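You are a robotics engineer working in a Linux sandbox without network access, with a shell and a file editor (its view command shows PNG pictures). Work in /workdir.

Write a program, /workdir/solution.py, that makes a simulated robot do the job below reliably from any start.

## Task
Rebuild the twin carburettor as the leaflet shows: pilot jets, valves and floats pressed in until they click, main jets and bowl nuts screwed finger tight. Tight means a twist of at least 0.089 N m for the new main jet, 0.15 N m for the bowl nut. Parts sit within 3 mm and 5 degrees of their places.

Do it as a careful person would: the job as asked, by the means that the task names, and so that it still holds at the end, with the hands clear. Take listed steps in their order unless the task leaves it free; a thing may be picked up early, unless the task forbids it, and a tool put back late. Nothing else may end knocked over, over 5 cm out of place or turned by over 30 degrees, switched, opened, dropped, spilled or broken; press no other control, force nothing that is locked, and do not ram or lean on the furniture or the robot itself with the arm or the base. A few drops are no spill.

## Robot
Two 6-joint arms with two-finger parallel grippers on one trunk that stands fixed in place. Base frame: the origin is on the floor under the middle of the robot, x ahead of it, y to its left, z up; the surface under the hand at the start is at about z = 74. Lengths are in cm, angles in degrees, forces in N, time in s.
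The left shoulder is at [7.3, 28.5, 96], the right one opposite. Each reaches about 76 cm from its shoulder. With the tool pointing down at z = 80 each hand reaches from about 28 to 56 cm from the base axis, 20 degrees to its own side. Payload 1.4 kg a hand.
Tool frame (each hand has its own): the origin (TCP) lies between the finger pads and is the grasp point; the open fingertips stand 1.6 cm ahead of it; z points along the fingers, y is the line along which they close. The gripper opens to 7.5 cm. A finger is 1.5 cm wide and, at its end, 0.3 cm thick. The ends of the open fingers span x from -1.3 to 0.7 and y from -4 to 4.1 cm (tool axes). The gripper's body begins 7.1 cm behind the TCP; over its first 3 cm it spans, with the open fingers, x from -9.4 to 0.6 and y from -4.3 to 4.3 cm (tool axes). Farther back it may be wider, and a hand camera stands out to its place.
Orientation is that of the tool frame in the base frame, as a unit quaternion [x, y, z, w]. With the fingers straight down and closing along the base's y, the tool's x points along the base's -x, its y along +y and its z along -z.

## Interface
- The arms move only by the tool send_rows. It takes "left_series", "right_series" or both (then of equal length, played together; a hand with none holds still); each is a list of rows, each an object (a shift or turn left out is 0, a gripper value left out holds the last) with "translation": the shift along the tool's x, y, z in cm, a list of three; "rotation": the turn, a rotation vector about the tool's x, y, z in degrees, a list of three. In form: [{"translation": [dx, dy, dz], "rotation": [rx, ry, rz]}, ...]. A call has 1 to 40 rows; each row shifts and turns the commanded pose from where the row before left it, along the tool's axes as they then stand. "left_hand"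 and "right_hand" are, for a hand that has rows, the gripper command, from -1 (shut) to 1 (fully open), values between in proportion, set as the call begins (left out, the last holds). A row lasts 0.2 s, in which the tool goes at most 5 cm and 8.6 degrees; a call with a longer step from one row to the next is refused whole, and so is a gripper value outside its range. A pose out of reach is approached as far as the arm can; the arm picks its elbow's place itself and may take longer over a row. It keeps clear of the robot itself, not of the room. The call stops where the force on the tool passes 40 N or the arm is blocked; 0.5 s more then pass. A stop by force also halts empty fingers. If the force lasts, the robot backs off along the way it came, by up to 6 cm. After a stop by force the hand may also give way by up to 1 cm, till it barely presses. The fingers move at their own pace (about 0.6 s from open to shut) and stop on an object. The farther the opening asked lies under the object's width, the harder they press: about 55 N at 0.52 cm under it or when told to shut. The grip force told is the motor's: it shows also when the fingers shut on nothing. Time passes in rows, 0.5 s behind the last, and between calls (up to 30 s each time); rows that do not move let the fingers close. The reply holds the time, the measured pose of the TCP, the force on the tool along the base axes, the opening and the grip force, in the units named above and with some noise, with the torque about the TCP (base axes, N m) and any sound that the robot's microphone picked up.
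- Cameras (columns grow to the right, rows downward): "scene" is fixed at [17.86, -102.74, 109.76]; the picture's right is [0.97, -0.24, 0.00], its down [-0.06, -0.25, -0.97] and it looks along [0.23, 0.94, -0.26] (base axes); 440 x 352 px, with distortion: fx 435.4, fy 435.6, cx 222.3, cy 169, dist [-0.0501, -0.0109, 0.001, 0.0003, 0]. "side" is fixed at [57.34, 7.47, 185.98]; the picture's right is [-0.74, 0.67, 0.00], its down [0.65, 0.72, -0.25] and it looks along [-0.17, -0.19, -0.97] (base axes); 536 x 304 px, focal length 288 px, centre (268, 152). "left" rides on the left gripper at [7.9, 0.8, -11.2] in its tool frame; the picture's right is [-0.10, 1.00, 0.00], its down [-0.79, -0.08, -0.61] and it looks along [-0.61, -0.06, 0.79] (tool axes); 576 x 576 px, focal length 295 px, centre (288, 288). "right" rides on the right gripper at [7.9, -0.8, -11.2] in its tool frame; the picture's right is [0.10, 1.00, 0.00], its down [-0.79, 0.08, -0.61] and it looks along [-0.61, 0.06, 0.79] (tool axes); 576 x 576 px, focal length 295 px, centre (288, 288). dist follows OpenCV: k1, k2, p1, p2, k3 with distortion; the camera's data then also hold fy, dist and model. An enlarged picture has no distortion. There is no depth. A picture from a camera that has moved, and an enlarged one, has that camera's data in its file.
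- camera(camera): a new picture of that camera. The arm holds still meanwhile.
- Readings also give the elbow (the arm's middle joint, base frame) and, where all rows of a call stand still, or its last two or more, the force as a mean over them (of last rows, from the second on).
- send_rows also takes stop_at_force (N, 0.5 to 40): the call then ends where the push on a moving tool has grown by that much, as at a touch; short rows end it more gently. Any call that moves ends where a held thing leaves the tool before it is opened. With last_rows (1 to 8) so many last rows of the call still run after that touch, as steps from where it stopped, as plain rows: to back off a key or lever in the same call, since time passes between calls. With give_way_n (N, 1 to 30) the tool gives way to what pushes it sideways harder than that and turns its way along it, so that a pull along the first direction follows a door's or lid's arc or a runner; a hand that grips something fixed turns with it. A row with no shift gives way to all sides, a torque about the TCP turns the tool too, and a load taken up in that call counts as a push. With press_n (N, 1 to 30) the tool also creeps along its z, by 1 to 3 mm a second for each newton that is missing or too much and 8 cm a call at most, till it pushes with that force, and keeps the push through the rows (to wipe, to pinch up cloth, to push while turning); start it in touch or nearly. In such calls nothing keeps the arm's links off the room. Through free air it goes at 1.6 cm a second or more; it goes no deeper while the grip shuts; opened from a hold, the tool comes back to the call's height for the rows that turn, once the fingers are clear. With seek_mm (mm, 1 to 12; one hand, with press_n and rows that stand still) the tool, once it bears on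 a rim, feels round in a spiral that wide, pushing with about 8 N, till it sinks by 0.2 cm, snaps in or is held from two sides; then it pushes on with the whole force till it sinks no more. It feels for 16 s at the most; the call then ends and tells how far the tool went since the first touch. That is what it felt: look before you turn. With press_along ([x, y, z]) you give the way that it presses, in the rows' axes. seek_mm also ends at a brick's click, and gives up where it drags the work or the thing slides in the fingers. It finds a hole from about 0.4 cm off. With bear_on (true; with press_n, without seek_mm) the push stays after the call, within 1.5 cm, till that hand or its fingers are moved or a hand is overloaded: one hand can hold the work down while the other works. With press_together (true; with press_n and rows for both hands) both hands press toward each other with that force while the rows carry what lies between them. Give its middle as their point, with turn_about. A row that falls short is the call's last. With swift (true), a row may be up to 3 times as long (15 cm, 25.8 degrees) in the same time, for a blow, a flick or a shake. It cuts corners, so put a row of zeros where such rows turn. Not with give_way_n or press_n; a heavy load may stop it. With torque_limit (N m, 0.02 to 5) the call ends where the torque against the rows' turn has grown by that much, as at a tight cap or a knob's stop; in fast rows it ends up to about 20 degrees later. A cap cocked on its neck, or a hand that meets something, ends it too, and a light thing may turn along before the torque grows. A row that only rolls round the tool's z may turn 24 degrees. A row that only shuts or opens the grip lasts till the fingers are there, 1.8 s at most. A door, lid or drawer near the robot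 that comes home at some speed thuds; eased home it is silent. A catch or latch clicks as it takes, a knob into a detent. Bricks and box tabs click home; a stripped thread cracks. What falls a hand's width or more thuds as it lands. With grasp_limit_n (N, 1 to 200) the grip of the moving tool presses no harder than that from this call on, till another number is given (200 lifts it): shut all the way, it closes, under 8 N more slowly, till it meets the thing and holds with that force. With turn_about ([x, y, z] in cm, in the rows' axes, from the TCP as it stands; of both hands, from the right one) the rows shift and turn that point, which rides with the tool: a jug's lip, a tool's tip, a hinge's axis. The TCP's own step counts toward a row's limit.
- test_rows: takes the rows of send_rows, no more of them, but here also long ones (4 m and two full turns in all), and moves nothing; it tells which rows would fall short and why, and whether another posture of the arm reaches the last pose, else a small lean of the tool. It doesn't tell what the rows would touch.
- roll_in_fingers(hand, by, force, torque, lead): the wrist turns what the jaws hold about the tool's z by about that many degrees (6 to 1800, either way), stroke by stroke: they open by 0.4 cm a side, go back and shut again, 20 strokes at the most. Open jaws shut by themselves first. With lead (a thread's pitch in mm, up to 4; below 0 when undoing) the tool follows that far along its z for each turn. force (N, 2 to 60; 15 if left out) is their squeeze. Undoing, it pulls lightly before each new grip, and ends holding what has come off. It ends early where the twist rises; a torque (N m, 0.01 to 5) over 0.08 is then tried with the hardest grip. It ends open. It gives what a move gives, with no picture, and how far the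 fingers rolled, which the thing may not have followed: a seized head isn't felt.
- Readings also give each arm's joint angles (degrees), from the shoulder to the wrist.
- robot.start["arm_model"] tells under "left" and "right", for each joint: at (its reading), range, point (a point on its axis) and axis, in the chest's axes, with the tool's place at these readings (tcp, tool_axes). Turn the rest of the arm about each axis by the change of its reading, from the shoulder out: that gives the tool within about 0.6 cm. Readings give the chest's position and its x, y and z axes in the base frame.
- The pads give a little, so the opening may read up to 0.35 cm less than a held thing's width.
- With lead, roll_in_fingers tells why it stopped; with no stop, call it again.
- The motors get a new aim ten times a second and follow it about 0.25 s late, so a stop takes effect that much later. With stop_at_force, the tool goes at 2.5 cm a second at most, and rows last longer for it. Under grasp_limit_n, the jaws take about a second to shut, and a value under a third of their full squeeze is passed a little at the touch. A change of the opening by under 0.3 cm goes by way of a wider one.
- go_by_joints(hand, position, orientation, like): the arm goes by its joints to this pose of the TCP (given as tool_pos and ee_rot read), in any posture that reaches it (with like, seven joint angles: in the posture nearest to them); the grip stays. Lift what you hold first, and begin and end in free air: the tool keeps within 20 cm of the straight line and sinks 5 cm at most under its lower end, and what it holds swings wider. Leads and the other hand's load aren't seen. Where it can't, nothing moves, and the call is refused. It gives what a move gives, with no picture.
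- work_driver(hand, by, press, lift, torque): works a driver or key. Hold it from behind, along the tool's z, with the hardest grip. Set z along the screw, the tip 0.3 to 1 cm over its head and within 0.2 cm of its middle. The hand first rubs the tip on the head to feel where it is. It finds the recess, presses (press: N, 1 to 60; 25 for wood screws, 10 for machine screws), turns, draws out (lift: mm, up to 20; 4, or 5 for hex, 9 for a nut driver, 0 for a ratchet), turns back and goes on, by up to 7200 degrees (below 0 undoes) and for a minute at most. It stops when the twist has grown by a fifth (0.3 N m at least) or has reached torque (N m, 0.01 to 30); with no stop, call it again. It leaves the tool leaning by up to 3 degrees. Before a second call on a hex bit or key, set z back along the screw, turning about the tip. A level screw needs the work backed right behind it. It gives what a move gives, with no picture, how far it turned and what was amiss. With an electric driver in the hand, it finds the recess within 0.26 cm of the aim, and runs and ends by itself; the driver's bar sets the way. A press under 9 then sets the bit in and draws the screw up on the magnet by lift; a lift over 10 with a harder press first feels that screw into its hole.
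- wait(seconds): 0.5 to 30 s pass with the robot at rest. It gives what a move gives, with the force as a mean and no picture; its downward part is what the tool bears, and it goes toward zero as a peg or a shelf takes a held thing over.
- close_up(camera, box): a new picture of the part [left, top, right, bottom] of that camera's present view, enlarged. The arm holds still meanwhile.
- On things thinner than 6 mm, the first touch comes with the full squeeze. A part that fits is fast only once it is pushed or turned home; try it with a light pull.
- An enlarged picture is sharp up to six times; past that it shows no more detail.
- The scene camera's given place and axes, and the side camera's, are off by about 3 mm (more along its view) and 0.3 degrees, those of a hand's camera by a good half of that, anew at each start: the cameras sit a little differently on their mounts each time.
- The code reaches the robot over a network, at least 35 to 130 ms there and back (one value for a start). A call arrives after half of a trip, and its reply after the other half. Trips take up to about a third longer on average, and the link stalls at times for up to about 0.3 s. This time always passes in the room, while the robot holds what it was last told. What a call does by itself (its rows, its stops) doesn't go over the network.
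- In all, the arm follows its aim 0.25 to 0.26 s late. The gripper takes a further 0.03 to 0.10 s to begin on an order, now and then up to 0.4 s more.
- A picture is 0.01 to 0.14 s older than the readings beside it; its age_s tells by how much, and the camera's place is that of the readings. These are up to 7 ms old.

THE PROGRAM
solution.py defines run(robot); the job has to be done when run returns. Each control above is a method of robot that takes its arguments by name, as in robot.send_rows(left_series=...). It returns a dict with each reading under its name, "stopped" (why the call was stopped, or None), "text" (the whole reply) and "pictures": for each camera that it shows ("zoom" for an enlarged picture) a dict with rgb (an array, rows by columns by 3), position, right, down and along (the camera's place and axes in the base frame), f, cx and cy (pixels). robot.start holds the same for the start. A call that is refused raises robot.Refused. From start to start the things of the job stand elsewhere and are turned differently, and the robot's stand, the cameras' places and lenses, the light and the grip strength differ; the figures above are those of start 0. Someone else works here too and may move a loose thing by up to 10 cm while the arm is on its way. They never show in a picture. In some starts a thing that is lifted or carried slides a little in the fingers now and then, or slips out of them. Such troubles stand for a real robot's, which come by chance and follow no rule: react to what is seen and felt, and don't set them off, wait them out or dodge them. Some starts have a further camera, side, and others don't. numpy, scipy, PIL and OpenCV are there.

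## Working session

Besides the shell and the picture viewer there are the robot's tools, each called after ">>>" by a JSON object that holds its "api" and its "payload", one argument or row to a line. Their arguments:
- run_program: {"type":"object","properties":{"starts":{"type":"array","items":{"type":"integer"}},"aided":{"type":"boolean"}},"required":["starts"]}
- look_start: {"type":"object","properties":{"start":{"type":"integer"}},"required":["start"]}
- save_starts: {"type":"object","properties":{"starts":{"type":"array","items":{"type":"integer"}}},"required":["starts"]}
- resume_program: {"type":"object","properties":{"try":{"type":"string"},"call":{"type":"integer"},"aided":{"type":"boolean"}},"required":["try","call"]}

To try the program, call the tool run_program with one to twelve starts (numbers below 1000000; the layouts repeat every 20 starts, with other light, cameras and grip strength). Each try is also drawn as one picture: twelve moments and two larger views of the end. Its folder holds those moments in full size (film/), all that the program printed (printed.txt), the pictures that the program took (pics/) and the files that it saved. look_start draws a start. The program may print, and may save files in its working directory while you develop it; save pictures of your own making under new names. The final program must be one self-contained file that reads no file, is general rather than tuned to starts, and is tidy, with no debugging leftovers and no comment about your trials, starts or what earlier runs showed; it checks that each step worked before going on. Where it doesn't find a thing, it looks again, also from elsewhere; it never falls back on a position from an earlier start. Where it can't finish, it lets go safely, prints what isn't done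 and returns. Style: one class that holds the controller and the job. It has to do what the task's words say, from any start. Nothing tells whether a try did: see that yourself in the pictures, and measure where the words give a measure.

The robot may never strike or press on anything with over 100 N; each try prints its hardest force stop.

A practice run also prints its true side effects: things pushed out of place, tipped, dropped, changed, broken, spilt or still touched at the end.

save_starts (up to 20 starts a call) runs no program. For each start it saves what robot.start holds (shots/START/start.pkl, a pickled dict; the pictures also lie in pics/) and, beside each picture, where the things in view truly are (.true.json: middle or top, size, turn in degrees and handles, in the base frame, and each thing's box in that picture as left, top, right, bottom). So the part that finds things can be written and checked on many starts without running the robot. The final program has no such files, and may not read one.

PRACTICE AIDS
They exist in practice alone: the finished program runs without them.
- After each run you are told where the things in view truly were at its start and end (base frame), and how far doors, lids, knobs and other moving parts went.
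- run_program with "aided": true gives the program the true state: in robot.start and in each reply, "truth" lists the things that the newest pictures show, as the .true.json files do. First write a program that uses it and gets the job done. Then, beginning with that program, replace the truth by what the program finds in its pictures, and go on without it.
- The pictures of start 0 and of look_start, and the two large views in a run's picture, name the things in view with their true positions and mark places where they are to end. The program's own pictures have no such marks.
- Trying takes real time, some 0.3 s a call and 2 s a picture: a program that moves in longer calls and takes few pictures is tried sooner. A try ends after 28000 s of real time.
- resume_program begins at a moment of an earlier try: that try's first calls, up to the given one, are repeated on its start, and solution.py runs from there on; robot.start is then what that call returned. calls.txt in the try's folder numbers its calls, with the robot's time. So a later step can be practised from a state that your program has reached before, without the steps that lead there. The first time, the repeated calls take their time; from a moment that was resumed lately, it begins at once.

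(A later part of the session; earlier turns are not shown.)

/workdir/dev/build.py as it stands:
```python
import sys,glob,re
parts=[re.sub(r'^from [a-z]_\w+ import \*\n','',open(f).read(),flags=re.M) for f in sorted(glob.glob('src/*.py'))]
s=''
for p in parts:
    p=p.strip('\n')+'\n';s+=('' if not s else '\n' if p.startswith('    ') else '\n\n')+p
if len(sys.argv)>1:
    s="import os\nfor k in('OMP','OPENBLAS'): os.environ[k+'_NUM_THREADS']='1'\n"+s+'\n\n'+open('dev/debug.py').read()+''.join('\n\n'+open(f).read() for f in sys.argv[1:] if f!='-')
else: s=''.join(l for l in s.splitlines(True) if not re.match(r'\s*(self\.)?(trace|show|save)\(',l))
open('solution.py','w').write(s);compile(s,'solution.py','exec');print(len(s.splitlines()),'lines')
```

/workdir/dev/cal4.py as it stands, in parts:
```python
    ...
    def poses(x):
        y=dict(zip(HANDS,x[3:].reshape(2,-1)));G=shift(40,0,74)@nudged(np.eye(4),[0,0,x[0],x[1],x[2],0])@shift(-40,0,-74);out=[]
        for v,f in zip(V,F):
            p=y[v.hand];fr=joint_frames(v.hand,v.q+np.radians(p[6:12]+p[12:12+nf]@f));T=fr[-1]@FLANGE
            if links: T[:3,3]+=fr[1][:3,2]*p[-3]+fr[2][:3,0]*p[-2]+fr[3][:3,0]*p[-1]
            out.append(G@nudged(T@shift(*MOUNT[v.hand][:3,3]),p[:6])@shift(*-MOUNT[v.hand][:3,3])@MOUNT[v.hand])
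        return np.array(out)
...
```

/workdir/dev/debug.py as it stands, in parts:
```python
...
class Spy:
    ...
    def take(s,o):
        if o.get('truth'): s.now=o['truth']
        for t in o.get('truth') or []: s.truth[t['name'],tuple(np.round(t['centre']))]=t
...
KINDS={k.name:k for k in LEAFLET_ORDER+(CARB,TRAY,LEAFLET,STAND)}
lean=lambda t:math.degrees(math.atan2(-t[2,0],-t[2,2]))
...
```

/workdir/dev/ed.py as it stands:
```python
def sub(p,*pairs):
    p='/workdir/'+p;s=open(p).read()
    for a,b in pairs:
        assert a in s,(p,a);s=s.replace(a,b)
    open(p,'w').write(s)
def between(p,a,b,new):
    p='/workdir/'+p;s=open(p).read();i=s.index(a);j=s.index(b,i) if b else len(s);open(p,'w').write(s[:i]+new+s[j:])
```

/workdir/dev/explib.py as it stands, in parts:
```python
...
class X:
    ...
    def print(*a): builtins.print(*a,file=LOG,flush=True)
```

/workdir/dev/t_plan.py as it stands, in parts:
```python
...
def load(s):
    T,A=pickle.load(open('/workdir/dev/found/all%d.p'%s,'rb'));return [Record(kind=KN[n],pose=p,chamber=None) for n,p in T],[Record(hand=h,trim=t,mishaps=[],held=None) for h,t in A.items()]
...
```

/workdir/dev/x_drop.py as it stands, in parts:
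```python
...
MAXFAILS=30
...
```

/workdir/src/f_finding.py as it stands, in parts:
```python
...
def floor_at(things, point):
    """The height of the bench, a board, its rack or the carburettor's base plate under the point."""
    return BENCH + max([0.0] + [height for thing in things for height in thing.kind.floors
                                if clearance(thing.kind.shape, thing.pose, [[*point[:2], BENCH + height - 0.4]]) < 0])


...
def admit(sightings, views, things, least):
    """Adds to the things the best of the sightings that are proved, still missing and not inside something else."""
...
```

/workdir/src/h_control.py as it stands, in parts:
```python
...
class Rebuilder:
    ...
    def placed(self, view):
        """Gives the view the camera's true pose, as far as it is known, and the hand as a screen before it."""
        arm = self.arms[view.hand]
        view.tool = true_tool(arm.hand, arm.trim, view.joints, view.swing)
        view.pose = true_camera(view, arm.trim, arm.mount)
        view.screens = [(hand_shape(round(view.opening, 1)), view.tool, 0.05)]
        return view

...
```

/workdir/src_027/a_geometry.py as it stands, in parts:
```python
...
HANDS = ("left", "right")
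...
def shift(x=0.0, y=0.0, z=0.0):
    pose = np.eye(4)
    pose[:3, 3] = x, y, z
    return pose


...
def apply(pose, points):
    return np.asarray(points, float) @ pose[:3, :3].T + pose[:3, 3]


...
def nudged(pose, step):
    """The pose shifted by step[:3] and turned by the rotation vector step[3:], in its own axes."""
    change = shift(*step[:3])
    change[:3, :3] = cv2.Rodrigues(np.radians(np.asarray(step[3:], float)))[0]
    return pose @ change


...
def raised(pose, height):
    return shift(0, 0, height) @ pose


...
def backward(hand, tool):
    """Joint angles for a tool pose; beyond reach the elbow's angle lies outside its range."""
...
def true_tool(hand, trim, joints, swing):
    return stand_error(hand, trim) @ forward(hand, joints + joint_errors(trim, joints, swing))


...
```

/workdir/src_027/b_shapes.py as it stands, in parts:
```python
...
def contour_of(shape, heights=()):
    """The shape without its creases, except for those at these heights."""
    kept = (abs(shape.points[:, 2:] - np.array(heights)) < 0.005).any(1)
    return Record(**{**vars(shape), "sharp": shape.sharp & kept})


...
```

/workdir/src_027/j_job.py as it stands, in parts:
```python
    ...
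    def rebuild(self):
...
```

>>> {"api": "run_program", "payload": {
  "starts": [0,3,9,14,18,7,13],
  "aided": true
}}

```text
start 0: the program ran to its end; ended at 103 s after 54 calls; force stops 0; side effects: none; picture: runs/032_start0/film.png
truly, at the start (base frame, cm): twin carburettor middle [48.5, -12.5, 80.2], turned -84.0 degrees; emulsion tube middle [34.5, -1.5, 75.6], turned 40.0 degrees; bowl gasket middle [52.8, 9.0, 75.9], turned -90.0 degrees; carburettor bowl middle [52.8, 19.0, 76.5], turned -90.0 degrees; emulsion tube middle [42.3, -45.9, 76.4], turned -88.0 degrees; bowl gasket middle [51.5, -41.1, 75.9], turned -89.0 degrees; carburettor bowl middle [51.3, -31.1, 76.5], turned -89.0 degrees; new main jet middle [37.2, 16.2, 77.5], turned -90.0 degrees; new pilot jet middle [44.2, 25.9, 75.1], turned 86.0 degrees; float valve middle [33.0, 2.1, 74.9], turned -16.0 degrees; carburettor float middle [53.0, 32.1, 75.2], turned 165.0 degrees; bowl nut middle [31.1, 23.2, 75.9], turned -47.0 degrees; new main jet middle [35.7, -34.2, 77.5], turned -89.0 degrees; new pilot jet middle [32.8, -49.2, 75.1], turned 151.0 degrees; float valve middle [31.0, -31.7, 74.9], turned -65.0 degrees; carburettor float middle [33.9, -10.6, 75.2], turned -166.0 degrees
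truly, at the end (base frame, cm): twin carburettor middle [48.5, -12.5, 80.2], turned -84.0 degrees; emulsion tube middle [34.5, -1.5, 75.6], turned 40.0 degrees; bowl gasket middle [52.8, 9.0, 75.9], turned -90.0 degrees; carburettor bowl middle [52.8, 19.0, 76.5], turned -90.0 degrees; emulsion tube middle [42.3, -45.9, 76.4], turned -88.0 degrees; bowl gasket middle [51.5, -41.1, 75.9], turned -89.0 degrees; carburettor bowl middle [51.3, -31.1, 76.5], turned -89.0 degrees; new main jet middle [37.2, 16.2, 77.5], turned -90.0 degrees; new pilot jet middle [44.2, 25.9, 75.1], turned 86.0 degrees; float valve middle [33.0, 2.1, 74.9], turned -16.0 degrees; carburettor float middle [53.0, 32.1, 75.2], turned 165.0 degrees; bowl nut middle [31.1, 23.2, 75.9], turned -47.0 degrees; new main jet middle [35.7, -34.2, 77.5], turned -89.0 degrees; new pilot jet middle [32.8, -49.2, 75.1], turned 151.0 degrees; float valve middle [31.0, -31.7, 74.9], turned -65.0 degrees; carburettor float middle [33.9, -10.6, 75.2], turned -166.0 degrees

start 3: the program ran to its end; ended at 97 s after 54 calls; force stops 0; side effects: none; picture: runs/032_start3/film.png
truly, at the start (base frame, cm): twin carburettor middle [54.0, -10.7, 80.2], turned -97.0 degrees; emulsion tube middle [37.5, 4.2, 76.4], turned 42.0 degrees; bowl gasket middle [52.8, 9.0, 75.9], turned -90.0 degrees; carburettor bowl middle [56.8, 25.3, 76.3], turned -166.0 degrees; emulsion tube middle [40.9, -8.8, 75.6], turned -144.0 degrees; bowl gasket middle [52.8, -41.0, 75.9], turned -90.0 degrees; carburettor bowl middle [53.2, -28.9, 76.5], turned 104.0 degrees; new main jet middle [37.2, 16.2, 77.5], turned -90.0 degrees; new pilot jet middle [45.7, 16.8, 75.9], turned -95.0 degrees; float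 valve middle [49.0, 14.6, 75.7], turned 140.0 degrees; carburettor float middle [44.6, 31.5, 75.2], turned -170.0 degrees; bowl nut middle [44.0, 21.1, 76.7], turned -121.0 degrees; new main jet middle [37.2, -33.8, 77.5], turned -90.0 degrees; new pilot jet middle [39.8, -43.9, 75.9], turned 35.0 degrees; float valve middle [44.3, -36.6, 75.7], turned -57.0 degrees; carburettor float middle [36.1, -18.2, 75.2], turned 157.0 degrees
truly, at the end (base frame, cm): twin carburettor middle [54.0, -10.7, 80.2], turned -97.0 degrees; emulsion tube middle [37.5, 4.2, 76.4], turned 42.0 degrees; bowl gasket middle [52.8, 9.0, 75.9], turned -90.0 degrees; carburettor bowl middle [56.8, 25.3, 76.3], turned -166.0 degrees; bowl gasket middle [52.8, -41.0, 75.9], turned -90.0 degrees; carburettor bowl middle [53.2, -28.9, 76.5], turned 104.0 degrees; new main jet middle [37.2, 16.2, 77.5], turned -90.0 degrees; new pilot jet middle [45.7, 16.8, 75.9], turned -95.0 degrees; float valve middle [49.0, 14.6, 75.7], turned 140.0 degrees; carburettor float middle [44.6, 31.5, 75.2], turned -170.0 degrees; bowl nut middle [44.0, 21.1, 76.7], turned -121.0 degrees; new main jet middle [37.2, -33.8, 77.5], turned -90.0 degrees; new pilot jet middle [39.8, -43.9, 75.9], turned 35.0 degrees; float valve middle [44.3, -36.6, 75.7], turned -57.0 degrees; carburettor float middle [36.1, -18.2, 75.2], turned 157.0 degrees; bowl nut middle [54.1, -52.2, 75.9], turned -54.0 degrees

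start 9: the program ran to its end; ended at 100 s after 54 calls; force stops 0; side effects: none; picture: runs/032_start9/film.png
truly, at the start (base frame, cm): twin carburettor middle [39.8, 3.4, 80.2], turned -177.0 degrees; emulsion tube middle [30.3, 13.6, 76.7], turned -109.0 degrees; bowl gasket middle [47.7, 17.3, 75.9], turned -92.0 degrees; carburettor bowl middle [41.9, 40.1, 75.7], turned -40.0 degrees; emulsion tube middle [29.2, -16.0, 75.6], turned 96.0 degrees; bowl gasket middle [47.8, -31.0, 75.9], turned -90.0 degrees; carburettor bowl middle [47.6, -11.8, 76.2], turned 60.0 degrees; new main jet middle [32.4, 25.1, 77.5], turned -92.0 degrees; new pilot jet middle [26.7, 19.6, 75.1], turned -52.0 degrees; float valve middle [36.8, 28.8, 75.7], turned -1.0 degrees; carburettor float middle [49.1, 24.7, 76.0], turned 85.0 degrees; bowl nut middle [37.4, 23.9, 76.7], turned 23.0 degrees; new main jet middle [32.2, -23.8, 77.5], turned -90.0 degrees; new pilot jet middle [36.7, -6.0, 75.1], turned 140.0 degrees; float valve middle [37.4, -25.6, 75.7], turned 51.0 degrees; carburettor float middle [31.2, -38.0, 75.6], turned 103.0 degrees
truly, at the end (base frame, cm): twin carburettor middle [39.8, 3.4, 80.2], turned -177.0 degrees; emulsion tube middle [30.3, 13.6, 76.7], turned -109.0 degrees; bowl gasket middle [47.7, 17.3, 75.9], turned -92.0 degrees; carburettor bowl middle [41.9, 40.1, 75.7], turned -40.0 degrees; emulsion tube middle [29.2, -16.0, 75.6], turned 96.0 degrees; bowl gasket middle [47.8, -31.0, 75.9], turned -90.0 degrees; carburettor bowl middle [47.6, -11.8, 76.2], turned 60.0 degrees; new main jet middle [32.4, 25.1, 77.5], turned -92.0 degrees; new pilot jet middle [26.7, 19.6, 75.1], turned -52.0 degrees; float valve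 middle [36.8, 28.8, 75.7], turned -1.0 degrees; carburettor float middle [49.1, 24.7, 76.0], turned 85.0 degrees; bowl nut middle [37.4, 23.9, 76.7], turned 23.0 degrees; new main jet middle [32.2, -23.8, 77.5], turned -90.0 degrees; float valve middle [37.4, -25.6, 75.7], turned 51.0 degrees; carburettor float middle [31.2, -38.0, 75.6], turned 103.0 degrees; bowl nut middle [30.9, -7.3, 75.9], turned 146.0 degrees

start 14: the program ran to its end; ended at 99 s after 54 calls; force stops 0; side effects: none; picture: runs/032_start14/film.png
truly, at the start (base frame, cm): twin carburettor middle [49.9, 4.1, 80.2], turned 104.0 degrees; emulsion tube middle [26.4, 38.9, 75.6], turned -147.0 degrees; bowl gasket middle [50.6, 26.0, 75.9], turned -97.0 degrees; carburettor bowl middle [45.4, 44.6, 76.3], turned 30.0 degrees; emulsion tube middle [30.8, 2.1, 75.6], turned -52.0 degrees; bowl gasket middle [49.5, -26.8, 75.9], turned -90.0 degrees; carburettor bowl middle [50.5, -16.8, 76.5], turned -113.0 degrees; new main jet middle [35.9, 35.0, 77.5], turned -97.0 degrees; new pilot jet middle [40.7, 30.1, 75.9], turned -6.0 degrees; float valve middle [29.4, 43.5, 74.9], turned 144.0 degrees; carburettor float middle [32.9, 15.1, 75.2], turned -89.0 degrees; bowl nut middle [42.6, 33.8, 76.7], turned -122.0 degrees; new main jet middle [33.9, -19.6, 77.5], turned -90.0 degrees; new pilot jet middle [27.7, 2.5, 75.1], turned -49.0 degrees; float valve middle [28.7, -26.4, 74.9], turned 20.0 degrees; carburettor float middle [39.7, -16.8, 76.0], turned -90.0 degrees
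truly, at the end (base frame, cm): twin carburettor middle [49.9, 4.1, 80.2], turned 104.0 degrees; emulsion tube middle [26.4, 38.9, 75.6], turned -147.0 degrees; bowl gasket middle [50.6, 26.0, 75.9], turned -97.0 degrees; carburettor bowl middle [45.4, 44.6, 76.3], turned 30.0 degrees; emulsion tube middle [30.8, 2.1, 75.6], turned -52.0 degrees; bowl gasket middle [49.5, -26.8, 75.9], turned -90.0 degrees; carburettor bowl middle [50.5, -16.8, 76.5], turned -113.0 degrees; new main jet middle [35.9, 35.0, 77.5], turned -97.0 degrees; new pilot jet middle [40.7, 30.1, 75.9], turned -6.0 degrees; float valve middle [29.4, 43.5, 74.9], turned 144.0 degrees; carburettor float middle [32.9, 15.1, 75.2], turned -89.0 degrees; bowl nut middle [42.6, 33.8, 76.7], turned -122.0 degrees; new main jet middle [33.9, -19.6, 77.5], turned -90.0 degrees; new pilot jet middle [27.7, 2.5, 75.1], turned -49.0 degrees; float valve middle [28.7, -26.4, 74.9], turned 20.0 degrees; carburettor float middle [39.7, -16.8, 76.0], turned -90.0 degrees

start 18: the program ran to its end; ended at 103 s after 54 calls; force stops 0; side effects: none; picture: runs/032_start18/film.png
truly, at the start (base frame, cm): twin carburettor middle [42.6, -10.9, 80.2], turned -87.0 degrees; emulsion tube middle [26.7, -7.9, 75.6], turned -46.0 degrees; bowl gasket middle [43.3, 8.5, 75.9], turned -91.0 degrees; carburettor bowl middle [46.8, 20.2, 76.5], turned -58.0 degrees; emulsion tube middle [32.8, -0.8, 75.6], turned 93.0 degrees; bowl gasket middle [42.8, -41.0, 75.9], turned -90.0 degrees; carburettor bowl middle [42.8, -31.0, 76.5], turned -90.0 degrees; new main jet middle [27.8, 15.9, 77.5], turned -91.0 degrees; new pilot jet middle [32.0, 12.6, 75.9], turned 166.0 degrees; float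 valve middle [35.0, 15.3, 75.7], turned 62.0 degrees; carburettor float middle [33.5, 32.5, 75.2], turned -99.0 degrees; bowl nut middle [22.1, 21.6, 75.9], turned -139.0 degrees; new main jet middle [27.2, -33.8, 77.5], turned -90.0 degrees; new pilot jet middle [27.4, -24.5, 75.1], turned -34.0 degrees; float valve middle [23.6, -44.9, 74.9], turned -5.0 degrees; carburettor float middle [24.7, -17.0, 75.2], turned 130.0 degrees
truly, at the end (base frame, cm): twin carburettor middle [42.6, -10.9, 80.2], turned -87.0 degrees; emulsion tube middle [26.7, -7.9, 75.6], turned -46.0 degrees; bowl gasket middle [43.3, 8.5, 75.9], turned -91.0 degrees; carburettor bowl middle [46.8, 20.2, 76.5], turned -58.0 degrees; emulsion tube middle [32.8, -0.8, 75.6], turned 93.0 degrees; bowl gasket middle [42.8, -41.0, 75.9], turned -90.0 degrees; carburettor bowl middle [42.8, -31.0, 76.5], turned -90.0 degrees; new main jet middle [27.8, 15.9, 77.5], turned -91.0 degrees; new pilot jet middle [32.0, 12.6, 75.9], turned 166.0 degrees; float valve middle [35.0, 15.3, 75.7], turned 62.0 degrees; carburettor float middle [33.5, 32.5, 75.2], turned -99.0 degrees; bowl nut middle [22.1, 21.6, 75.9], turned -139.0 degrees; new main jet middle [27.2, -33.8, 77.5], turned -90.0 degrees; new pilot jet middle [27.4, -24.5, 75.1], turned -34.0 degrees; float valve middle [23.6, -44.9, 74.9], turned -5.0 degrees; carburettor float middle [24.7, -17.0, 75.2], turned 130.0 degrees

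start 7: the program ran to its end; ended at 103 s after 54 calls; force stops 0; side effects: none; picture: runs/032_start7/film.png
truly, at the start (base frame, cm): twin carburettor middle [41.0, -6.0, 80.2], turned -90.0 degrees; emulsion tube middle [32.2, 10.4, 76.4], turned -70.0 degrees; bowl gasket middle [42.8, 14.0, 75.9], turned -90.0 degrees; carburettor bowl middle [33.0, 30.5, 76.3], turned 82.0 degrees; emulsion tube middle [35.5, -25.1, 76.4], turned -136.0 degrees; bowl gasket middle [42.8, -36.0, 75.9], turned -90.0 degrees; carburettor bowl middle [46.5, -24.7, 76.5], turned 149.0 degrees; new main jet middle [27.2, 21.2, 77.5], turned -90.0 degrees; new pilot jet middle [46.2, 7.3, 75.1], turned -138.0 degrees; float valve middle [22.9, 20.3, 74.9], turned 72.0 degrees; carburettor float middle [27.4, 5.1, 75.2], turned -168.0 degrees; bowl nut middle [34.4, 19.1, 76.7], turned -107.0 degrees; new main jet middle [27.2, -28.8, 77.5], turned -90.0 degrees; new pilot jet middle [42.0, -42.1, 75.1], turned 106.0 degrees; float valve middle [22.4, -29.2, 74.9], turned 61.0 degrees; carburettor float middle [38.5, -49.5, 75.2], turned 135.0 degrees
truly, at the end (base frame, cm): twin carburettor middle [41.0, -6.0, 80.2], turned -90.0 degrees; emulsion tube middle [32.2, 10.4, 76.4], turned -70.0 degrees; bowl gasket middle [42.8, 14.0, 75.9], turned -90.0 degrees; carburettor bowl middle [33.0, 30.5, 76.3], turned 82.0 degrees; emulsion tube middle [35.5, -25.1, 76.4], turned -136.0 degrees; bowl gasket middle [42.8, -36.0, 75.9], turned -90.0 degrees; carburettor bowl middle [46.5, -24.7, 76.5], turned 149.0 degrees; new main jet middle [27.2, 21.2, 77.5], turned -90.0 degrees; new pilot jet middle [46.2, 7.3, 75.1], turned -138.0 degrees; float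 valve middle [22.9, 20.3, 74.9], turned 72.0 degrees; carburettor float middle [27.4, 5.1, 75.2], turned -168.0 degrees; bowl nut middle [34.4, 19.1, 76.7], turned -107.0 degrees; new main jet middle [27.2, -28.8, 77.5], turned -90.0 degrees; new pilot jet middle [42.0, -42.1, 75.1], turned 106.0 degrees; float valve middle [22.4, -29.2, 74.9], turned 61.0 degrees; carburettor float middle [38.5, -49.5, 75.2], turned 135.0 degrees

start 13: the program ran to its end; ended at 102 s after 54 calls; force stops 0; side effects: none; picture: runs/032_start13/film.png
truly, at the start (base frame, cm): twin carburettor middle [42.2, -0.8, 80.2], turned -88.0 degrees; emulsion tube middle [29.6, 22.8, 76.4], turned 140.0 degrees; bowl gasket middle [42.8, 19.0, 75.9], turned -90.0 degrees; carburettor bowl middle [43.6, 35.1, 76.4], turned -167.0 degrees; emulsion tube middle [27.9, -40.3, 75.6], turned -113.0 degrees; bowl gasket middle [41.1, -30.3, 75.9], turned -85.0 degrees; carburettor bowl middle [40.2, -20.3, 76.5], turned -85.0 degrees; new main jet middle [27.2, 26.2, 77.5], turned -90.0 degrees; new pilot jet middle [24.7, 12.4, 75.1], turned -112.0 degrees; float valve middle [36.5, 34.9, 74.9], turned -167.0 degrees; carburettor float middle [26.7, 40.4, 75.2], turned -96.0 degrees; bowl nut middle [27.6, 6.4, 75.9], turned -72.0 degrees; new main jet middle [25.0, -24.5, 77.5], turned -85.0 degrees; new pilot jet middle [35.5, -39.1, 75.1], turned 143.0 degrees; float valve middle [30.7, -29.6, 75.7], turned -83.0 degrees; carburettor float middle [25.7, -0.1, 75.2], turned 107.0 degrees
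truly, at the end (base frame, cm): twin carburettor middle [42.2, -0.8, 80.2], turned -88.0 degrees; emulsion tube middle [29.6, 22.8, 76.4], turned 140.0 degrees; bowl gasket middle [42.8, 19.0, 75.9], turned -90.0 degrees; carburettor bowl middle [43.6, 35.1, 76.4], turned -167.0 degrees; emulsion tube middle [27.9, -40.3, 75.6], turned -113.0 degrees; bowl gasket middle [41.1, -30.3, 75.9], turned -85.0 degrees; carburettor bowl middle [40.2, -20.3, 76.5], turned -85.0 degrees; new main jet middle [27.2, 26.2, 77.5], turned -90.0 degrees; new pilot jet middle [24.7, 12.4, 75.1], turned -112.0 degrees; float valve middle [36.5, 34.9, 74.9], turned -167.0 degrees; carburettor float middle [26.7, 40.4, 75.2], turned -96.0 degrees; bowl nut middle [27.6, 6.4, 75.9], turned -72.0 degrees; new main jet middle [25.0, -24.5, 77.5], turned -85.0 degrees; new pilot jet middle [35.5, -39.1, 75.1], turned 143.0 degrees; float valve middle [30.7, -29.6, 75.7], turned -83.0 degrees; carburettor float middle [25.7, -0.1, 75.2], turned 107.0 degrees
```

```bash
cd /workdir; tail -12 runs/032_start0/log.txt
```

```text
    ~~~~~~~~~~~~~~~~^^^^^^^
  File "solution.py", line 1456, in find_mounts
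    shifts, tips = [], fingertips(arm.opening)
                       ~~~~~~~~~~^^^^^^^^^^^^^
  File "solution.py", line 584, in fingertips
    return contour_of(shape)
  File "solution.py", line 308, in contour_of
    return Record(**{**vars(shape), "sharp": shape.sharp & kept})
                                             ~~~~~~~~~~~~^~~~~~
ValueError: operands could not be broadcast together with shapes (1981,) (691,) 

54 t103 END 0 cpu 1.52 mem 130
```

```bash
cd /workdir; python - <<'E'
exec(open('dev/ed.py').read())
sub('src/b_shapes.py',('''    kept = (abs(shape.points[:, 2:] - np.array(heights)) < 0.005).any(1)
    return Record(**{**vars(shape), "sharp": shape.sharp & kept})''','''    kept = (abs(shape.points[:, 2:] - np.array(heights)) < 0.005).any(1) & (abs(shape.tangents[:, 2]) < 0.01)
    return Record(**{**vars(shape), "sharp": kept})'''))
E
cat > dev/smoke.py <<'E'
# offline smoke test: fake robot that follows its rows; survey replaced by a saved one, fits accept the expected pose
exec(open('/workdir/dev/off.py').read())
S=int(sys.argv[1]);MAXFAILS=3
class Fake:
    class Refused(Exception): pass
    def __init__(s):
        s.start=pickle.load(open('/workdir/shots/%d/start.pkl'%S,'rb'));s.start.pop('truth',0);s.o={k:v for k,v in s.start.items() if k!='pictures'};s.turned=0
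    def send_rows(s,**k):
        o=dict(s.o,stopped=None,text='')
        for h in HANDS:
            if h+'_series' not in k: continue
            T=shift(*o[h+'_tool_pos']);T[:3,:3]=Rotation.from_quat(o[h+'_ee_rot']).as_matrix();arm=R.arms[h]
            for r in k[h+'_series']: T=nudged(T,r['translation']+r['rotation'])
            if arm.held and arm.held.chamber is None:
                P=true_tool(h,arm.trim,backward(h,T),arm.swing)@arm.held.grip;low=apply(P,arm.held.kind.cloud)[:,2].min()-floor_at(R.things,P[:3,3])
                if low<0 and T[2,3]<o[h+'_tool_pos'][2]: T=raised(T,-low)
            o[h+'_tool_pos'],o[h+'_ee_rot']=T[:3,3],Rotation.from_matrix(T[:3,:3]).as_quat()
            if h+'_hand' in k: o[h+'_opening']=max((k[h+'_hand']+1)*3.75,getattr(s,'width',0)-.1)
            if arm.held and arm.held.kind.push and len(k[h+'_series'])>3 and not any(k[h+'_series'][-3]['translation']): o['text']='heard: snap'
            o[h+'_ft_torque']=[0,0,1]
            if 'torque_limit' in k:
                s.turned+=1
                if s.turned%4>1: o.update({'stopped':'torque grew',h+'_tool_pos':s.o[h+'_tool_pos'],h+'_ee_rot':s.o[h+'_ee_rot']})
        s.o=o;return o
    def close_up(s,camera,box): raise Exception('no pictures')
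class Smoke(Dev):
    def trace(s,*a):
        if a[0] in('SETBACK','FOUND') or len(sys.argv)>2: print(*a)
    def show(s,tag,*a):
        if tag=='plan': print(a[0].kind.name[:8],*['[%s %.0f/%.2f>%.0f/%.2f c%.0f]'%(k.hand[0],lean(k.take.tool),k.take.room,lean(k.leave.tool),k.leave.room,k.cost) for k in a[1]],end='; ',flush=True)
    def save(s,*a): pass
    def survey(s,x): return survey(S).views
    def look(s,arm,point,width):
        v=s.placed(Record(hand=arm.hand,rgb=np.zeros((576,576,3),np.uint8)+np.uint8([9,99,9]),f=295,cache={},swing=arm.swing,centre=np.array([288,288]),opening=arm.opening,joints=arm.joints));return v
    def inspect(s,spot):
        for n,p in pickle.load(open('/workdir/dev/found/all%d.p'%S,'rb'))[0]:
            if KINDS[n].lying and p[2,2]<.7: admit([Record(kind=KINDS[n],pose=p,chamber=None,done=False,proof=1)],[],s.things,.5)
def match(shape,poses,*a): return Record(pose=poses[0],share=.7,length=99)
def log(*a): pass
R=Smoke(Spy(Fake()));R.done=[];g=R.grasp
def grasp(arm,part,w,f): R.robot.r.width=w;g(arm,part,w,f)
R.grasp=grasp;R.rebuild();print(S,R.robot.n,'calls',time.process_time())
E
timeout 550 python dev/smoke.py 0 2>&1 | tail -20
```

```text
FOUND [] []
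emulsion [r 10/1.50>10/0.10 c5]; Setback: something holds the hand up
SETBACK something holds the hand up
emulsion [r 10/1.50>10/0.10 c5]; Setback: something holds the hand up
SETBACK something holds the hand up
FOUND [] []
emulsion [r 10/1.50>10/0.10 c5]; Setback: something holds the hand up
SETBACK something holds the hand up
Traceback (most recent call last):
  File "/workdir/dev/smoke.py", line 42, in <module>
    R.grasp=grasp;R.rebuild();print(S,R.robot.n,'calls',time.process_time())
                  ~~~~~~~~~^^
  File "/tmp/all_9640.py", line 2031, in rebuild
    if attempt == 10 or not (self.attempt(self.do_step, kind, chamber, attempt) or self.free_hands()):
                             ~~~~~~~~~~~~^^^^^^^^^^^^^^^^^^^^^^^^^^^^^^^^^^^^^^
  File "/tmp/all_9640.py", line 2115, in attempt
    if s.fails>=MAXFAILS: raise Exception('too many setbacks')
                          ^^^^^^^^^^^^^^^^^^^^^^^^^^^^^^^^^^^^
Exception: too many setbacks
```

```bash
cd /workdir; sed -i 's/^S=int(sys.argv\[1\]);MAXFAILS=3/S=int(sys.argv[1]);MAXFAILS=3;JOINT_DRAG=JOINT_DRAG*0;dragged=lambda *a:np.zeros(6)/' dev/smoke.py; (timeout 550 python dev/smoke.py 0 2>&1 | tail -12 | cut -c1-900 & timeout 550 python dev/smoke.py 17 2>&1 | tail -12 | cut -c1-1200; wait)
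```

```text
FOUND [] []
emulsion [r 10/1.50>10/0.10 c5]; emulsion [r 10/1.50>10/0.10 c4]; pilot je [l 30/1.05>30/0.08 c8]; pilot je [r 10/1.31>10/0.18 c4]; float va [r 15/0.98>15/0.07 c9]; float va [r 10/0.89>10/0.07 c8]; main jet [r 20/0.20>20/0.07 c8]; main jet [r 10/0.20>10/0.13 c5]; float [l 31/0.83>30/0.91 c6] [r 20/0.95>20/0.19 c7]; float [r 20/0.90>20/0.19 c7]; float [r 12/1.50>10/0.24 c6]; gasket [l 35/0.61>35/-0.03 c12]; gasket [r 10/0.77>10/-0.03 c8]; bowl [l 35/1.23>35/0.33 c9]; bowl [r 11/1.33>10/0.41 c5]; bowl nut [r 30/1.50>30/0.16 c6]; bowl nut [r 10/1.50>10/0.26 c4]; The carburettor is rebuilt.
0 419 calls 77.202799138
FOUND ['float valve'] [[30.9, -26.4, 74.6], [54.9, -10.2, 74.6], [62.4, 48.3, 74.6], [64.8, 48.6, 74.6], [61.8, 9.9, 76.2], [28.5, -14.7, 74.6], [29.7, 1.8, 74.6], [42.3, 67.5, 74.6]]
emulsion [l 30/1.50>30/0.01 c8]; emulsion [r 20/1.50>20/0.05 c6]; pilot je [l 20/0.42>20/0.13 c6]; pilot je [r 20/1.13>20/0.13 c5]; float va [l 25/1.06>25/0.04 c15]; float va [r 10/0.24>10/0.24 c5] [r 50/0.12>-40/0.89 c13] [r 25/1.03>25/0.04 c16]; float va [r 50/0.92>-40/0.89 c11] [r 25/1.03>25/0.04 c16]; float va [r 25/1.50>25/0.04 c15]; main jet [l 30/0.14>30/0.04 c9]; main jet [r 20/0.11>20/0.06 c8]; float [l 30/0.90>30/0.16 c9]; float [l 30/0.91>30/0.16 c9]; gasket [l 30/0.73>30/-0.03 c10]; gasket [r 30/0.67>30/-0.03 c10]; bowl [l 30/1.23>30/0.34 c7]; bowl [r 30/1.15>30/0.34 c7]; bowl nut [l 30/1.50>30/0.16 c6]; bowl nut [r 30/1.21>30/0.16 c7]; The carburettor is rebuilt.
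17 439 calls 298.430437725
```

```bash
cd /workdir; python dev/build.py dev/x_drop.py
```

```text
2156 lines
```

>>> {"api": "run_program", "payload": {
  "starts": [0,3,9,14,18,7],
  "aided": true
}}

```text
start 0: the program ran to its end; ended at 506 s after 279 calls; force stops 0; side effects: none; picture: runs/033_start0/film.png
truly, at the start (base frame, cm): twin carburettor middle [48.5, -12.5, 80.2], turned -84.0 degrees; emulsion tube middle [34.5, -1.5, 75.6], turned 40.0 degrees; bowl gasket middle [52.8, 9.0, 75.9], turned -90.0 degrees; carburettor bowl middle [52.8, 19.0, 76.5], turned -90.0 degrees; emulsion tube middle [42.3, -45.9, 76.4], turned -88.0 degrees; bowl gasket middle [51.5, -41.1, 75.9], turned -89.0 degrees; carburettor bowl middle [51.3, -31.1, 76.5], turned -89.0 degrees; new main jet middle [37.2, 16.2, 77.5], turned -90.0 degrees; new pilot jet middle [44.2, 25.9, 75.1], turned 86.0 degrees; float valve middle [33.0, 2.1, 74.9], turned -16.0 degrees; carburettor float middle [53.0, 32.1, 75.2], turned 165.0 degrees; bowl nut middle [31.1, 23.2, 75.9], turned -47.0 degrees; new main jet middle [35.7, -34.2, 77.5], turned -89.0 degrees; new pilot jet middle [32.8, -49.2, 75.1], turned 151.0 degrees; float valve middle [31.0, -31.7, 74.9], turned -65.0 degrees; carburettor float middle [33.9, -10.6, 75.2], turned -166.0 degrees
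truly, at the end (base frame, cm): twin carburettor middle [48.5, -12.5, 80.2], turned -84.0 degrees; emulsion tube middle [34.5, -1.5, 75.6], turned 40.0 degrees; bowl gasket middle [53.2, 4.7, 75.2], turned -80.0 degrees; carburettor bowl middle [52.5, 18.8, 76.5], turned -90.0 degrees; emulsion tube middle [42.3, -45.9, 76.4], turned -88.0 degrees; bowl gasket middle [51.3, -26.7, 76.7], turned -105.0 degrees; carburettor bowl middle [50.0, -30.6, 76.5], turned -106.0 degrees; new main jet middle [37.2, 16.2, 77.5], turned -90.0 degrees; new pilot jet middle [44.2, 25.9, 75.1], turned 86.0 degrees; float valve middle [33.0, 2.1, 74.9], turned -16.0 degrees; carburettor float middle [46.6, 0.7, 75.9], turned -160.0 degrees; bowl nut middle [31.4, 12.9, 75.1], turned -156.0 degrees; new main jet middle [35.7, -34.2, 77.5], turned -89.0 degrees; new pilot jet middle [32.8, -49.2, 75.1], turned 151.0 degrees; float valve middle [31.0, -31.7, 74.9], turned -65.0 degrees; carburettor float middle [6.9, -15.9, 7.5], turned 107.0 degrees
Setback: the gasket cannot be brought to its seat

start 3: the program ran to its end; ended at 555 s after 310 calls; force stops 0; side effects: none; picture: runs/033_start3/film.png
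truly, at the start (base frame, cm): twin carburettor middle [54.0, -10.7, 80.2], turned -97.0 degrees; emulsion tube middle [37.5, 4.2, 76.4], turned 42.0 degrees; bowl gasket middle [52.8, 9.0, 75.9], turned -90.0 degrees; carburettor bowl middle [56.8, 25.3, 76.3], turned -166.0 degrees; emulsion tube middle [40.9, -8.8, 75.6], turned -144.0 degrees; bowl gasket middle [52.8, -41.0, 75.9], turned -90.0 degrees; carburettor bowl middle [53.2, -28.9, 76.5], turned 104.0 degrees; new main jet middle [37.2, 16.2, 77.5], turned -90.0 degrees; new pilot jet middle [45.7, 16.8, 75.9], turned -95.0 degrees; float valve middle [49.0, 14.6, 75.7], turned 140.0 degrees; carburettor float middle [44.6, 31.5, 75.2], turned -170.0 degrees; bowl nut middle [44.0, 21.1, 76.7], turned -121.0 degrees; new main jet middle [37.2, -33.8, 77.5], turned -90.0 degrees; new pilot jet middle [39.8, -43.9, 75.9], turned 35.0 degrees; float valve middle [44.3, -36.6, 75.7], turned -57.0 degrees; carburettor float middle [36.1, -18.2, 75.2], turned 157.0 degrees
truly, at the end (base frame, cm): twin carburettor middle [54.0, -10.7, 80.2], turned -97.0 degrees; emulsion tube middle [37.5, 4.2, 76.4], turned 42.0 degrees; bowl gasket middle [52.6, 8.7, 76.6], turned -91.0 degrees; carburettor bowl middle [58.5, 11.6, 77.0], turned -133.0 degrees; emulsion tube middle [40.9, -8.8, 75.6], turned -144.0 degrees; bowl gasket middle [54.7, -5.3, 84.9], turned -98.0 degrees; carburettor bowl middle [52.4, -26.7, 76.5], turned 103.0 degrees; new main jet middle [37.2, 16.2, 77.5], turned -90.0 degrees; new pilot jet middle [45.7, 16.8, 75.9], turned -95.0 degrees; float valve middle [49.0, 14.6, 75.7], turned 140.0 degrees; carburettor float middle [46.5, 30.0, 75.2], turned -150.0 degrees; bowl nut middle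 [44.7, 22.3, 76.7], turned -121.0 degrees; new main jet middle [37.2, -33.8, 77.5], turned -90.0 degrees; new pilot jet middle [39.8, -43.9, 75.9], turned 35.0 degrees; float valve middle [44.3, -36.6, 75.7], turned -57.0 degrees; carburettor float middle [33.8, -19.7, 75.2], turned 78.0 degrees
Setback: the fingers missed the bowl nut
Setback: the bowl nut is not where it was

start 9: the program ran to its end; ended at 633 s after 340 calls; force stops 0; side effects: none; picture: runs/033_start9/film.png
truly, at the start (base frame, cm): twin carburettor middle [39.8, 3.4, 80.2], turned -177.0 degrees; emulsion tube middle [30.3, 13.6, 76.7], turned -109.0 degrees; bowl gasket middle [47.7, 17.3, 75.9], turned -92.0 degrees; carburettor bowl middle [41.9, 40.1, 75.7], turned -40.0 degrees; emulsion tube middle [29.2, -16.0, 75.6], turned 96.0 degrees; bowl gasket middle [47.8, -31.0, 75.9], turned -90.0 degrees; carburettor bowl middle [47.6, -11.8, 76.2], turned 60.0 degrees; new main jet middle [32.4, 25.1, 77.5], turned -92.0 degrees; new pilot jet middle [26.7, 19.6, 75.1], turned -52.0 degrees; float valve middle [36.8, 28.8, 75.7], turned -1.0 degrees; carburettor float middle [49.1, 24.7, 76.0], turned 85.0 degrees; bowl nut middle [37.4, 23.9, 76.7], turned 23.0 degrees; new main jet middle [32.2, -23.8, 77.5], turned -90.0 degrees; new pilot jet middle [36.7, -6.0, 75.1], turned 140.0 degrees; float valve middle [37.4, -25.6, 75.7], turned 51.0 degrees; carburettor float middle [31.2, -38.0, 75.6], turned 103.0 degrees
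truly, at the end (base frame, cm): twin carburettor middle [39.8, 3.4, 80.2], turned -177.0 degrees; emulsion tube middle [30.3, 13.6, 76.7], turned -109.0 degrees; bowl gasket middle [39.1, 13.7, 74.9], turned -77.0 degrees; carburettor bowl middle [47.0, 25.3, 77.7], turned -104.0 degrees; emulsion tube middle [29.2, -16.0, 75.6], turned 96.0 degrees; bowl gasket middle [49.4, -10.2, 74.1], turned -8.0 degrees; carburettor bowl middle [37.1, -10.0, 75.7], turned 118.0 degrees; new main jet middle [32.4, 25.1, 77.5], turned -92.0 degrees; new pilot jet middle [26.7, 19.6, 75.1], turned -52.0 degrees; float valve middle [36.8, 28.8, 75.7], turned -1.0 degrees; carburettor float middle [48.0, 28.9, 76.0], turned 43.0 degrees; bowl nut middle [38.9, 14.4, 75.9], turned 104.0 degrees; new main jet middle [31.9, -25.5, 77.5], turned -89.0 degrees; new pilot jet middle [32.8, -6.4, 74.4], turned -90.0 degrees; float valve middle [37.1, -27.2, 75.7], turned 52.0 degrees; carburettor float middle [43.5, -11.7, 75.2], turned -115.0 degrees
Setback: the bowl nut is not seen between the fingers
Setback: a board was in the way of the gasket
Setback: the gasket cannot be brought to its seat

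start 14: the program ran to its end; ended at 498 s after 278 calls; force stops 0; side effects: none; picture: runs/033_start14/film.png
truly, at the start (base frame, cm): twin carburettor middle [49.9, 4.1, 80.2], turned 104.0 degrees; emulsion tube middle [26.4, 38.9, 75.6], turned -147.0 degrees; bowl gasket middle [50.6, 26.0, 75.9], turned -97.0 degrees; carburettor bowl middle [45.4, 44.6, 76.3], turned 30.0 degrees; emulsion tube middle [30.8, 2.1, 75.6], turned -52.0 degrees; bowl gasket middle [49.5, -26.8, 75.9], turned -90.0 degrees; carburettor bowl middle [50.5, -16.8, 76.5], turned -113.0 degrees; new main jet middle [35.9, 35.0, 77.5], turned -97.0 degrees; new pilot jet middle [40.7, 30.1, 75.9], turned -6.0 degrees; float valve middle [29.4, 43.5, 74.9], turned 144.0 degrees; carburettor float middle [32.9, 15.1, 75.2], turned -89.0 degrees; bowl nut middle [42.6, 33.8, 76.7], turned -122.0 degrees; new main jet middle [33.9, -19.6, 77.5], turned -90.0 degrees; new pilot jet middle [27.7, 2.5, 75.1], turned -49.0 degrees; float valve middle [28.7, -26.4, 74.9], turned 20.0 degrees; carburettor float middle [39.7, -16.8, 76.0], turned -90.0 degrees
truly, at the end (base frame, cm): twin carburettor middle [49.9, 4.1, 80.2], turned 104.0 degrees; emulsion tube middle [26.4, 38.9, 75.6], turned -147.0 degrees; bowl gasket middle [53.1, 18.4, 75.8], turned -81.0 degrees; carburettor bowl middle [57.4, 21.7, 76.6], turned -6.0 degrees; emulsion tube middle [30.8, 2.1, 75.6], turned -52.0 degrees; bowl gasket middle [54.0, -12.3, 74.7], turned 26.0 degrees; carburettor bowl middle [49.4, -19.6, 76.5], turned 97.0 degrees; new main jet middle [35.9, 35.0, 77.5], turned -97.0 degrees; new pilot jet middle [40.7, 30.1, 75.9], turned -6.0 degrees; float valve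 middle [29.4, 43.5, 74.9], turned 144.0 degrees; carburettor float middle [34.3, 9.0, 75.2], turned -146.0 degrees; bowl nut middle [57.0, 13.6, 75.9], turned 23.0 degrees; new main jet middle [33.9, -19.7, 77.5], turned -91.0 degrees; new pilot jet middle [27.7, 2.5, 75.1], turned -49.0 degrees; float valve middle [28.7, -26.4, 74.9], turned 20.0 degrees; carburettor float middle [36.8, -6.6, 75.2], turned -4.0 degrees

start 18: the program ran to its end; ended at 794 s after 402 calls; force stops 0; side effects: cb nut0 on the floor; picture: runs/033_start18/film.png
truly, at the start (base frame, cm): twin carburettor middle [42.6, -10.9, 80.2], turned -87.0 degrees; emulsion tube middle [26.7, -7.9, 75.6], turned -46.0 degrees; bowl gasket middle [43.3, 8.5, 75.9], turned -91.0 degrees; carburettor bowl middle [46.8, 20.2, 76.5], turned -58.0 degrees; emulsion tube middle [32.8, -0.8, 75.6], turned 93.0 degrees; bowl gasket middle [42.8, -41.0, 75.9], turned -90.0 degrees; carburettor bowl middle [42.8, -31.0, 76.5], turned -90.0 degrees; new main jet middle [27.8, 15.9, 77.5], turned -91.0 degrees; new pilot jet middle [32.0, 12.6, 75.9], turned 166.0 degrees; float valve middle [35.0, 15.3, 75.7], turned 62.0 degrees; carburettor float middle [33.5, 32.5, 75.2], turned -99.0 degrees; bowl nut middle [22.1, 21.6, 75.9], turned -139.0 degrees; new main jet middle [27.2, -33.8, 77.5], turned -90.0 degrees; new pilot jet middle [27.4, -24.5, 75.1], turned -34.0 degrees; float valve middle [23.6, -44.9, 74.9], turned -5.0 degrees; carburettor float middle [24.7, -17.0, 75.2], turned 130.0 degrees
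truly, at the end (base frame, cm): twin carburettor middle [42.6, -10.9, 80.2], turned -87.0 degrees; emulsion tube middle [26.7, -7.9, 75.6], turned -46.0 degrees; bowl gasket middle [42.6, 3.8, 75.1], turned -88.0 degrees; carburettor bowl middle [45.5, 21.6, 76.5], turned -60.0 degrees; emulsion tube middle [32.8, -0.8, 75.6], turned 93.0 degrees; bowl gasket middle [44.4, -24.2, 75.1], turned -87.0 degrees; carburettor bowl middle [42.9, -29.0, 76.7], turned -89.0 degrees; new main jet middle [26.4, 18.1, 77.5], turned -94.0 degrees; new pilot jet middle [29.1, 15.5, 75.2], turned -122.0 degrees; float valve middle [33.5, 17.2, 75.7], turned 59.0 degrees; carburettor float middle [31.3, 32.4, 75.2], turned -149.0 degrees; bowl nut middle [-58.2, 96.6, 1.1], turned 160.0 degrees; new main jet middle [27.2, -33.8, 77.5], turned -90.0 degrees; new pilot jet middle [27.4, -24.5, 75.1], turned -34.0 degrees; float valve middle [23.6, -44.9, 74.9], turned -5.0 degrees; carburettor float middle [26.5, -17.1, 75.2], turned 119.0 degrees
Setback: the fingers missed the bowl nut
Setback: stopped in row 8 (right hand): the held thing left the tool; the commanded pose is now the measured one
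Setback: a board was in the way of the gasket
Setback: a board was in the way of the gasket

start 7: the program ran to its end; ended at 678 s after 356 calls; force stops 0; side effects: none; picture: runs/033_start7/film.png
truly, at the start (base frame, cm): twin carburettor middle [41.0, -6.0, 80.2], turned -90.0 degrees; emulsion tube middle [32.2, 10.4, 76.4], turned -70.0 degrees; bowl gasket middle [42.8, 14.0, 75.9], turned -90.0 degrees; carburettor bowl middle [33.0, 30.5, 76.3], turned 82.0 degrees; emulsion tube middle [35.5, -25.1, 76.4], turned -136.0 degrees; bowl gasket middle [42.8, -36.0, 75.9], turned -90.0 degrees; carburettor bowl middle [46.5, -24.7, 76.5], turned 149.0 degrees; new main jet middle [27.2, 21.2, 77.5], turned -90.0 degrees; new pilot jet middle [46.2, 7.3, 75.1], turned -138.0 degrees; float valve middle [22.9, 20.3, 74.9], turned 72.0 degrees; carburettor float middle [27.4, 5.1, 75.2], turned -168.0 degrees; bowl nut middle [34.4, 19.1, 76.7], turned -107.0 degrees; new main jet middle [27.2, -28.8, 77.5], turned -90.0 degrees; new pilot jet middle [42.0, -42.1, 75.1], turned 106.0 degrees; float valve middle [22.4, -29.2, 74.9], turned 61.0 degrees; carburettor float middle [38.5, -49.5, 75.2], turned 135.0 degrees
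truly, at the end (base frame, cm): twin carburettor middle [41.0, -6.0, 80.2], turned -90.0 degrees; emulsion tube middle [32.1, 11.2, 76.4], turned -72.0 degrees; bowl gasket middle [43.3, 6.2, 75.7], turned 82.0 degrees; carburettor bowl middle [44.1, 13.6, 77.5], turned 99.0 degrees; emulsion tube middle [35.5, -25.1, 76.4], turned -136.0 degrees; bowl gasket middle [41.0, -0.5, 84.9], turned -89.0 degrees; carburettor bowl middle [51.8, -32.2, 75.8], turned 58.0 degrees; new main jet middle [27.4, 22.2, 77.5], turned -92.0 degrees; new pilot jet middle [45.8, 7.3, 74.4], turned -97.0 degrees; float valve middle [22.9, 20.3, 74.9], turned 72.0 degrees; carburettor float middle [34.9, 15.2, 76.0], turned 90.0 degrees; bowl nut middle [38.6, 14.7, 76.7], turned -104.0 degrees; new main jet middle [27.2, -28.8, 77.5], turned -90.0 degrees; new pilot jet middle [42.0, -42.1, 75.1], turned 106.0 degrees; float valve middle [22.4, -29.2, 74.9], turned 61.0 degrees; carburettor float middle [40.5, -57.6, 75.2], turned 137.0 degrees
Setback: the float is not where it was
Setback: a board was in the way of the gasket
```

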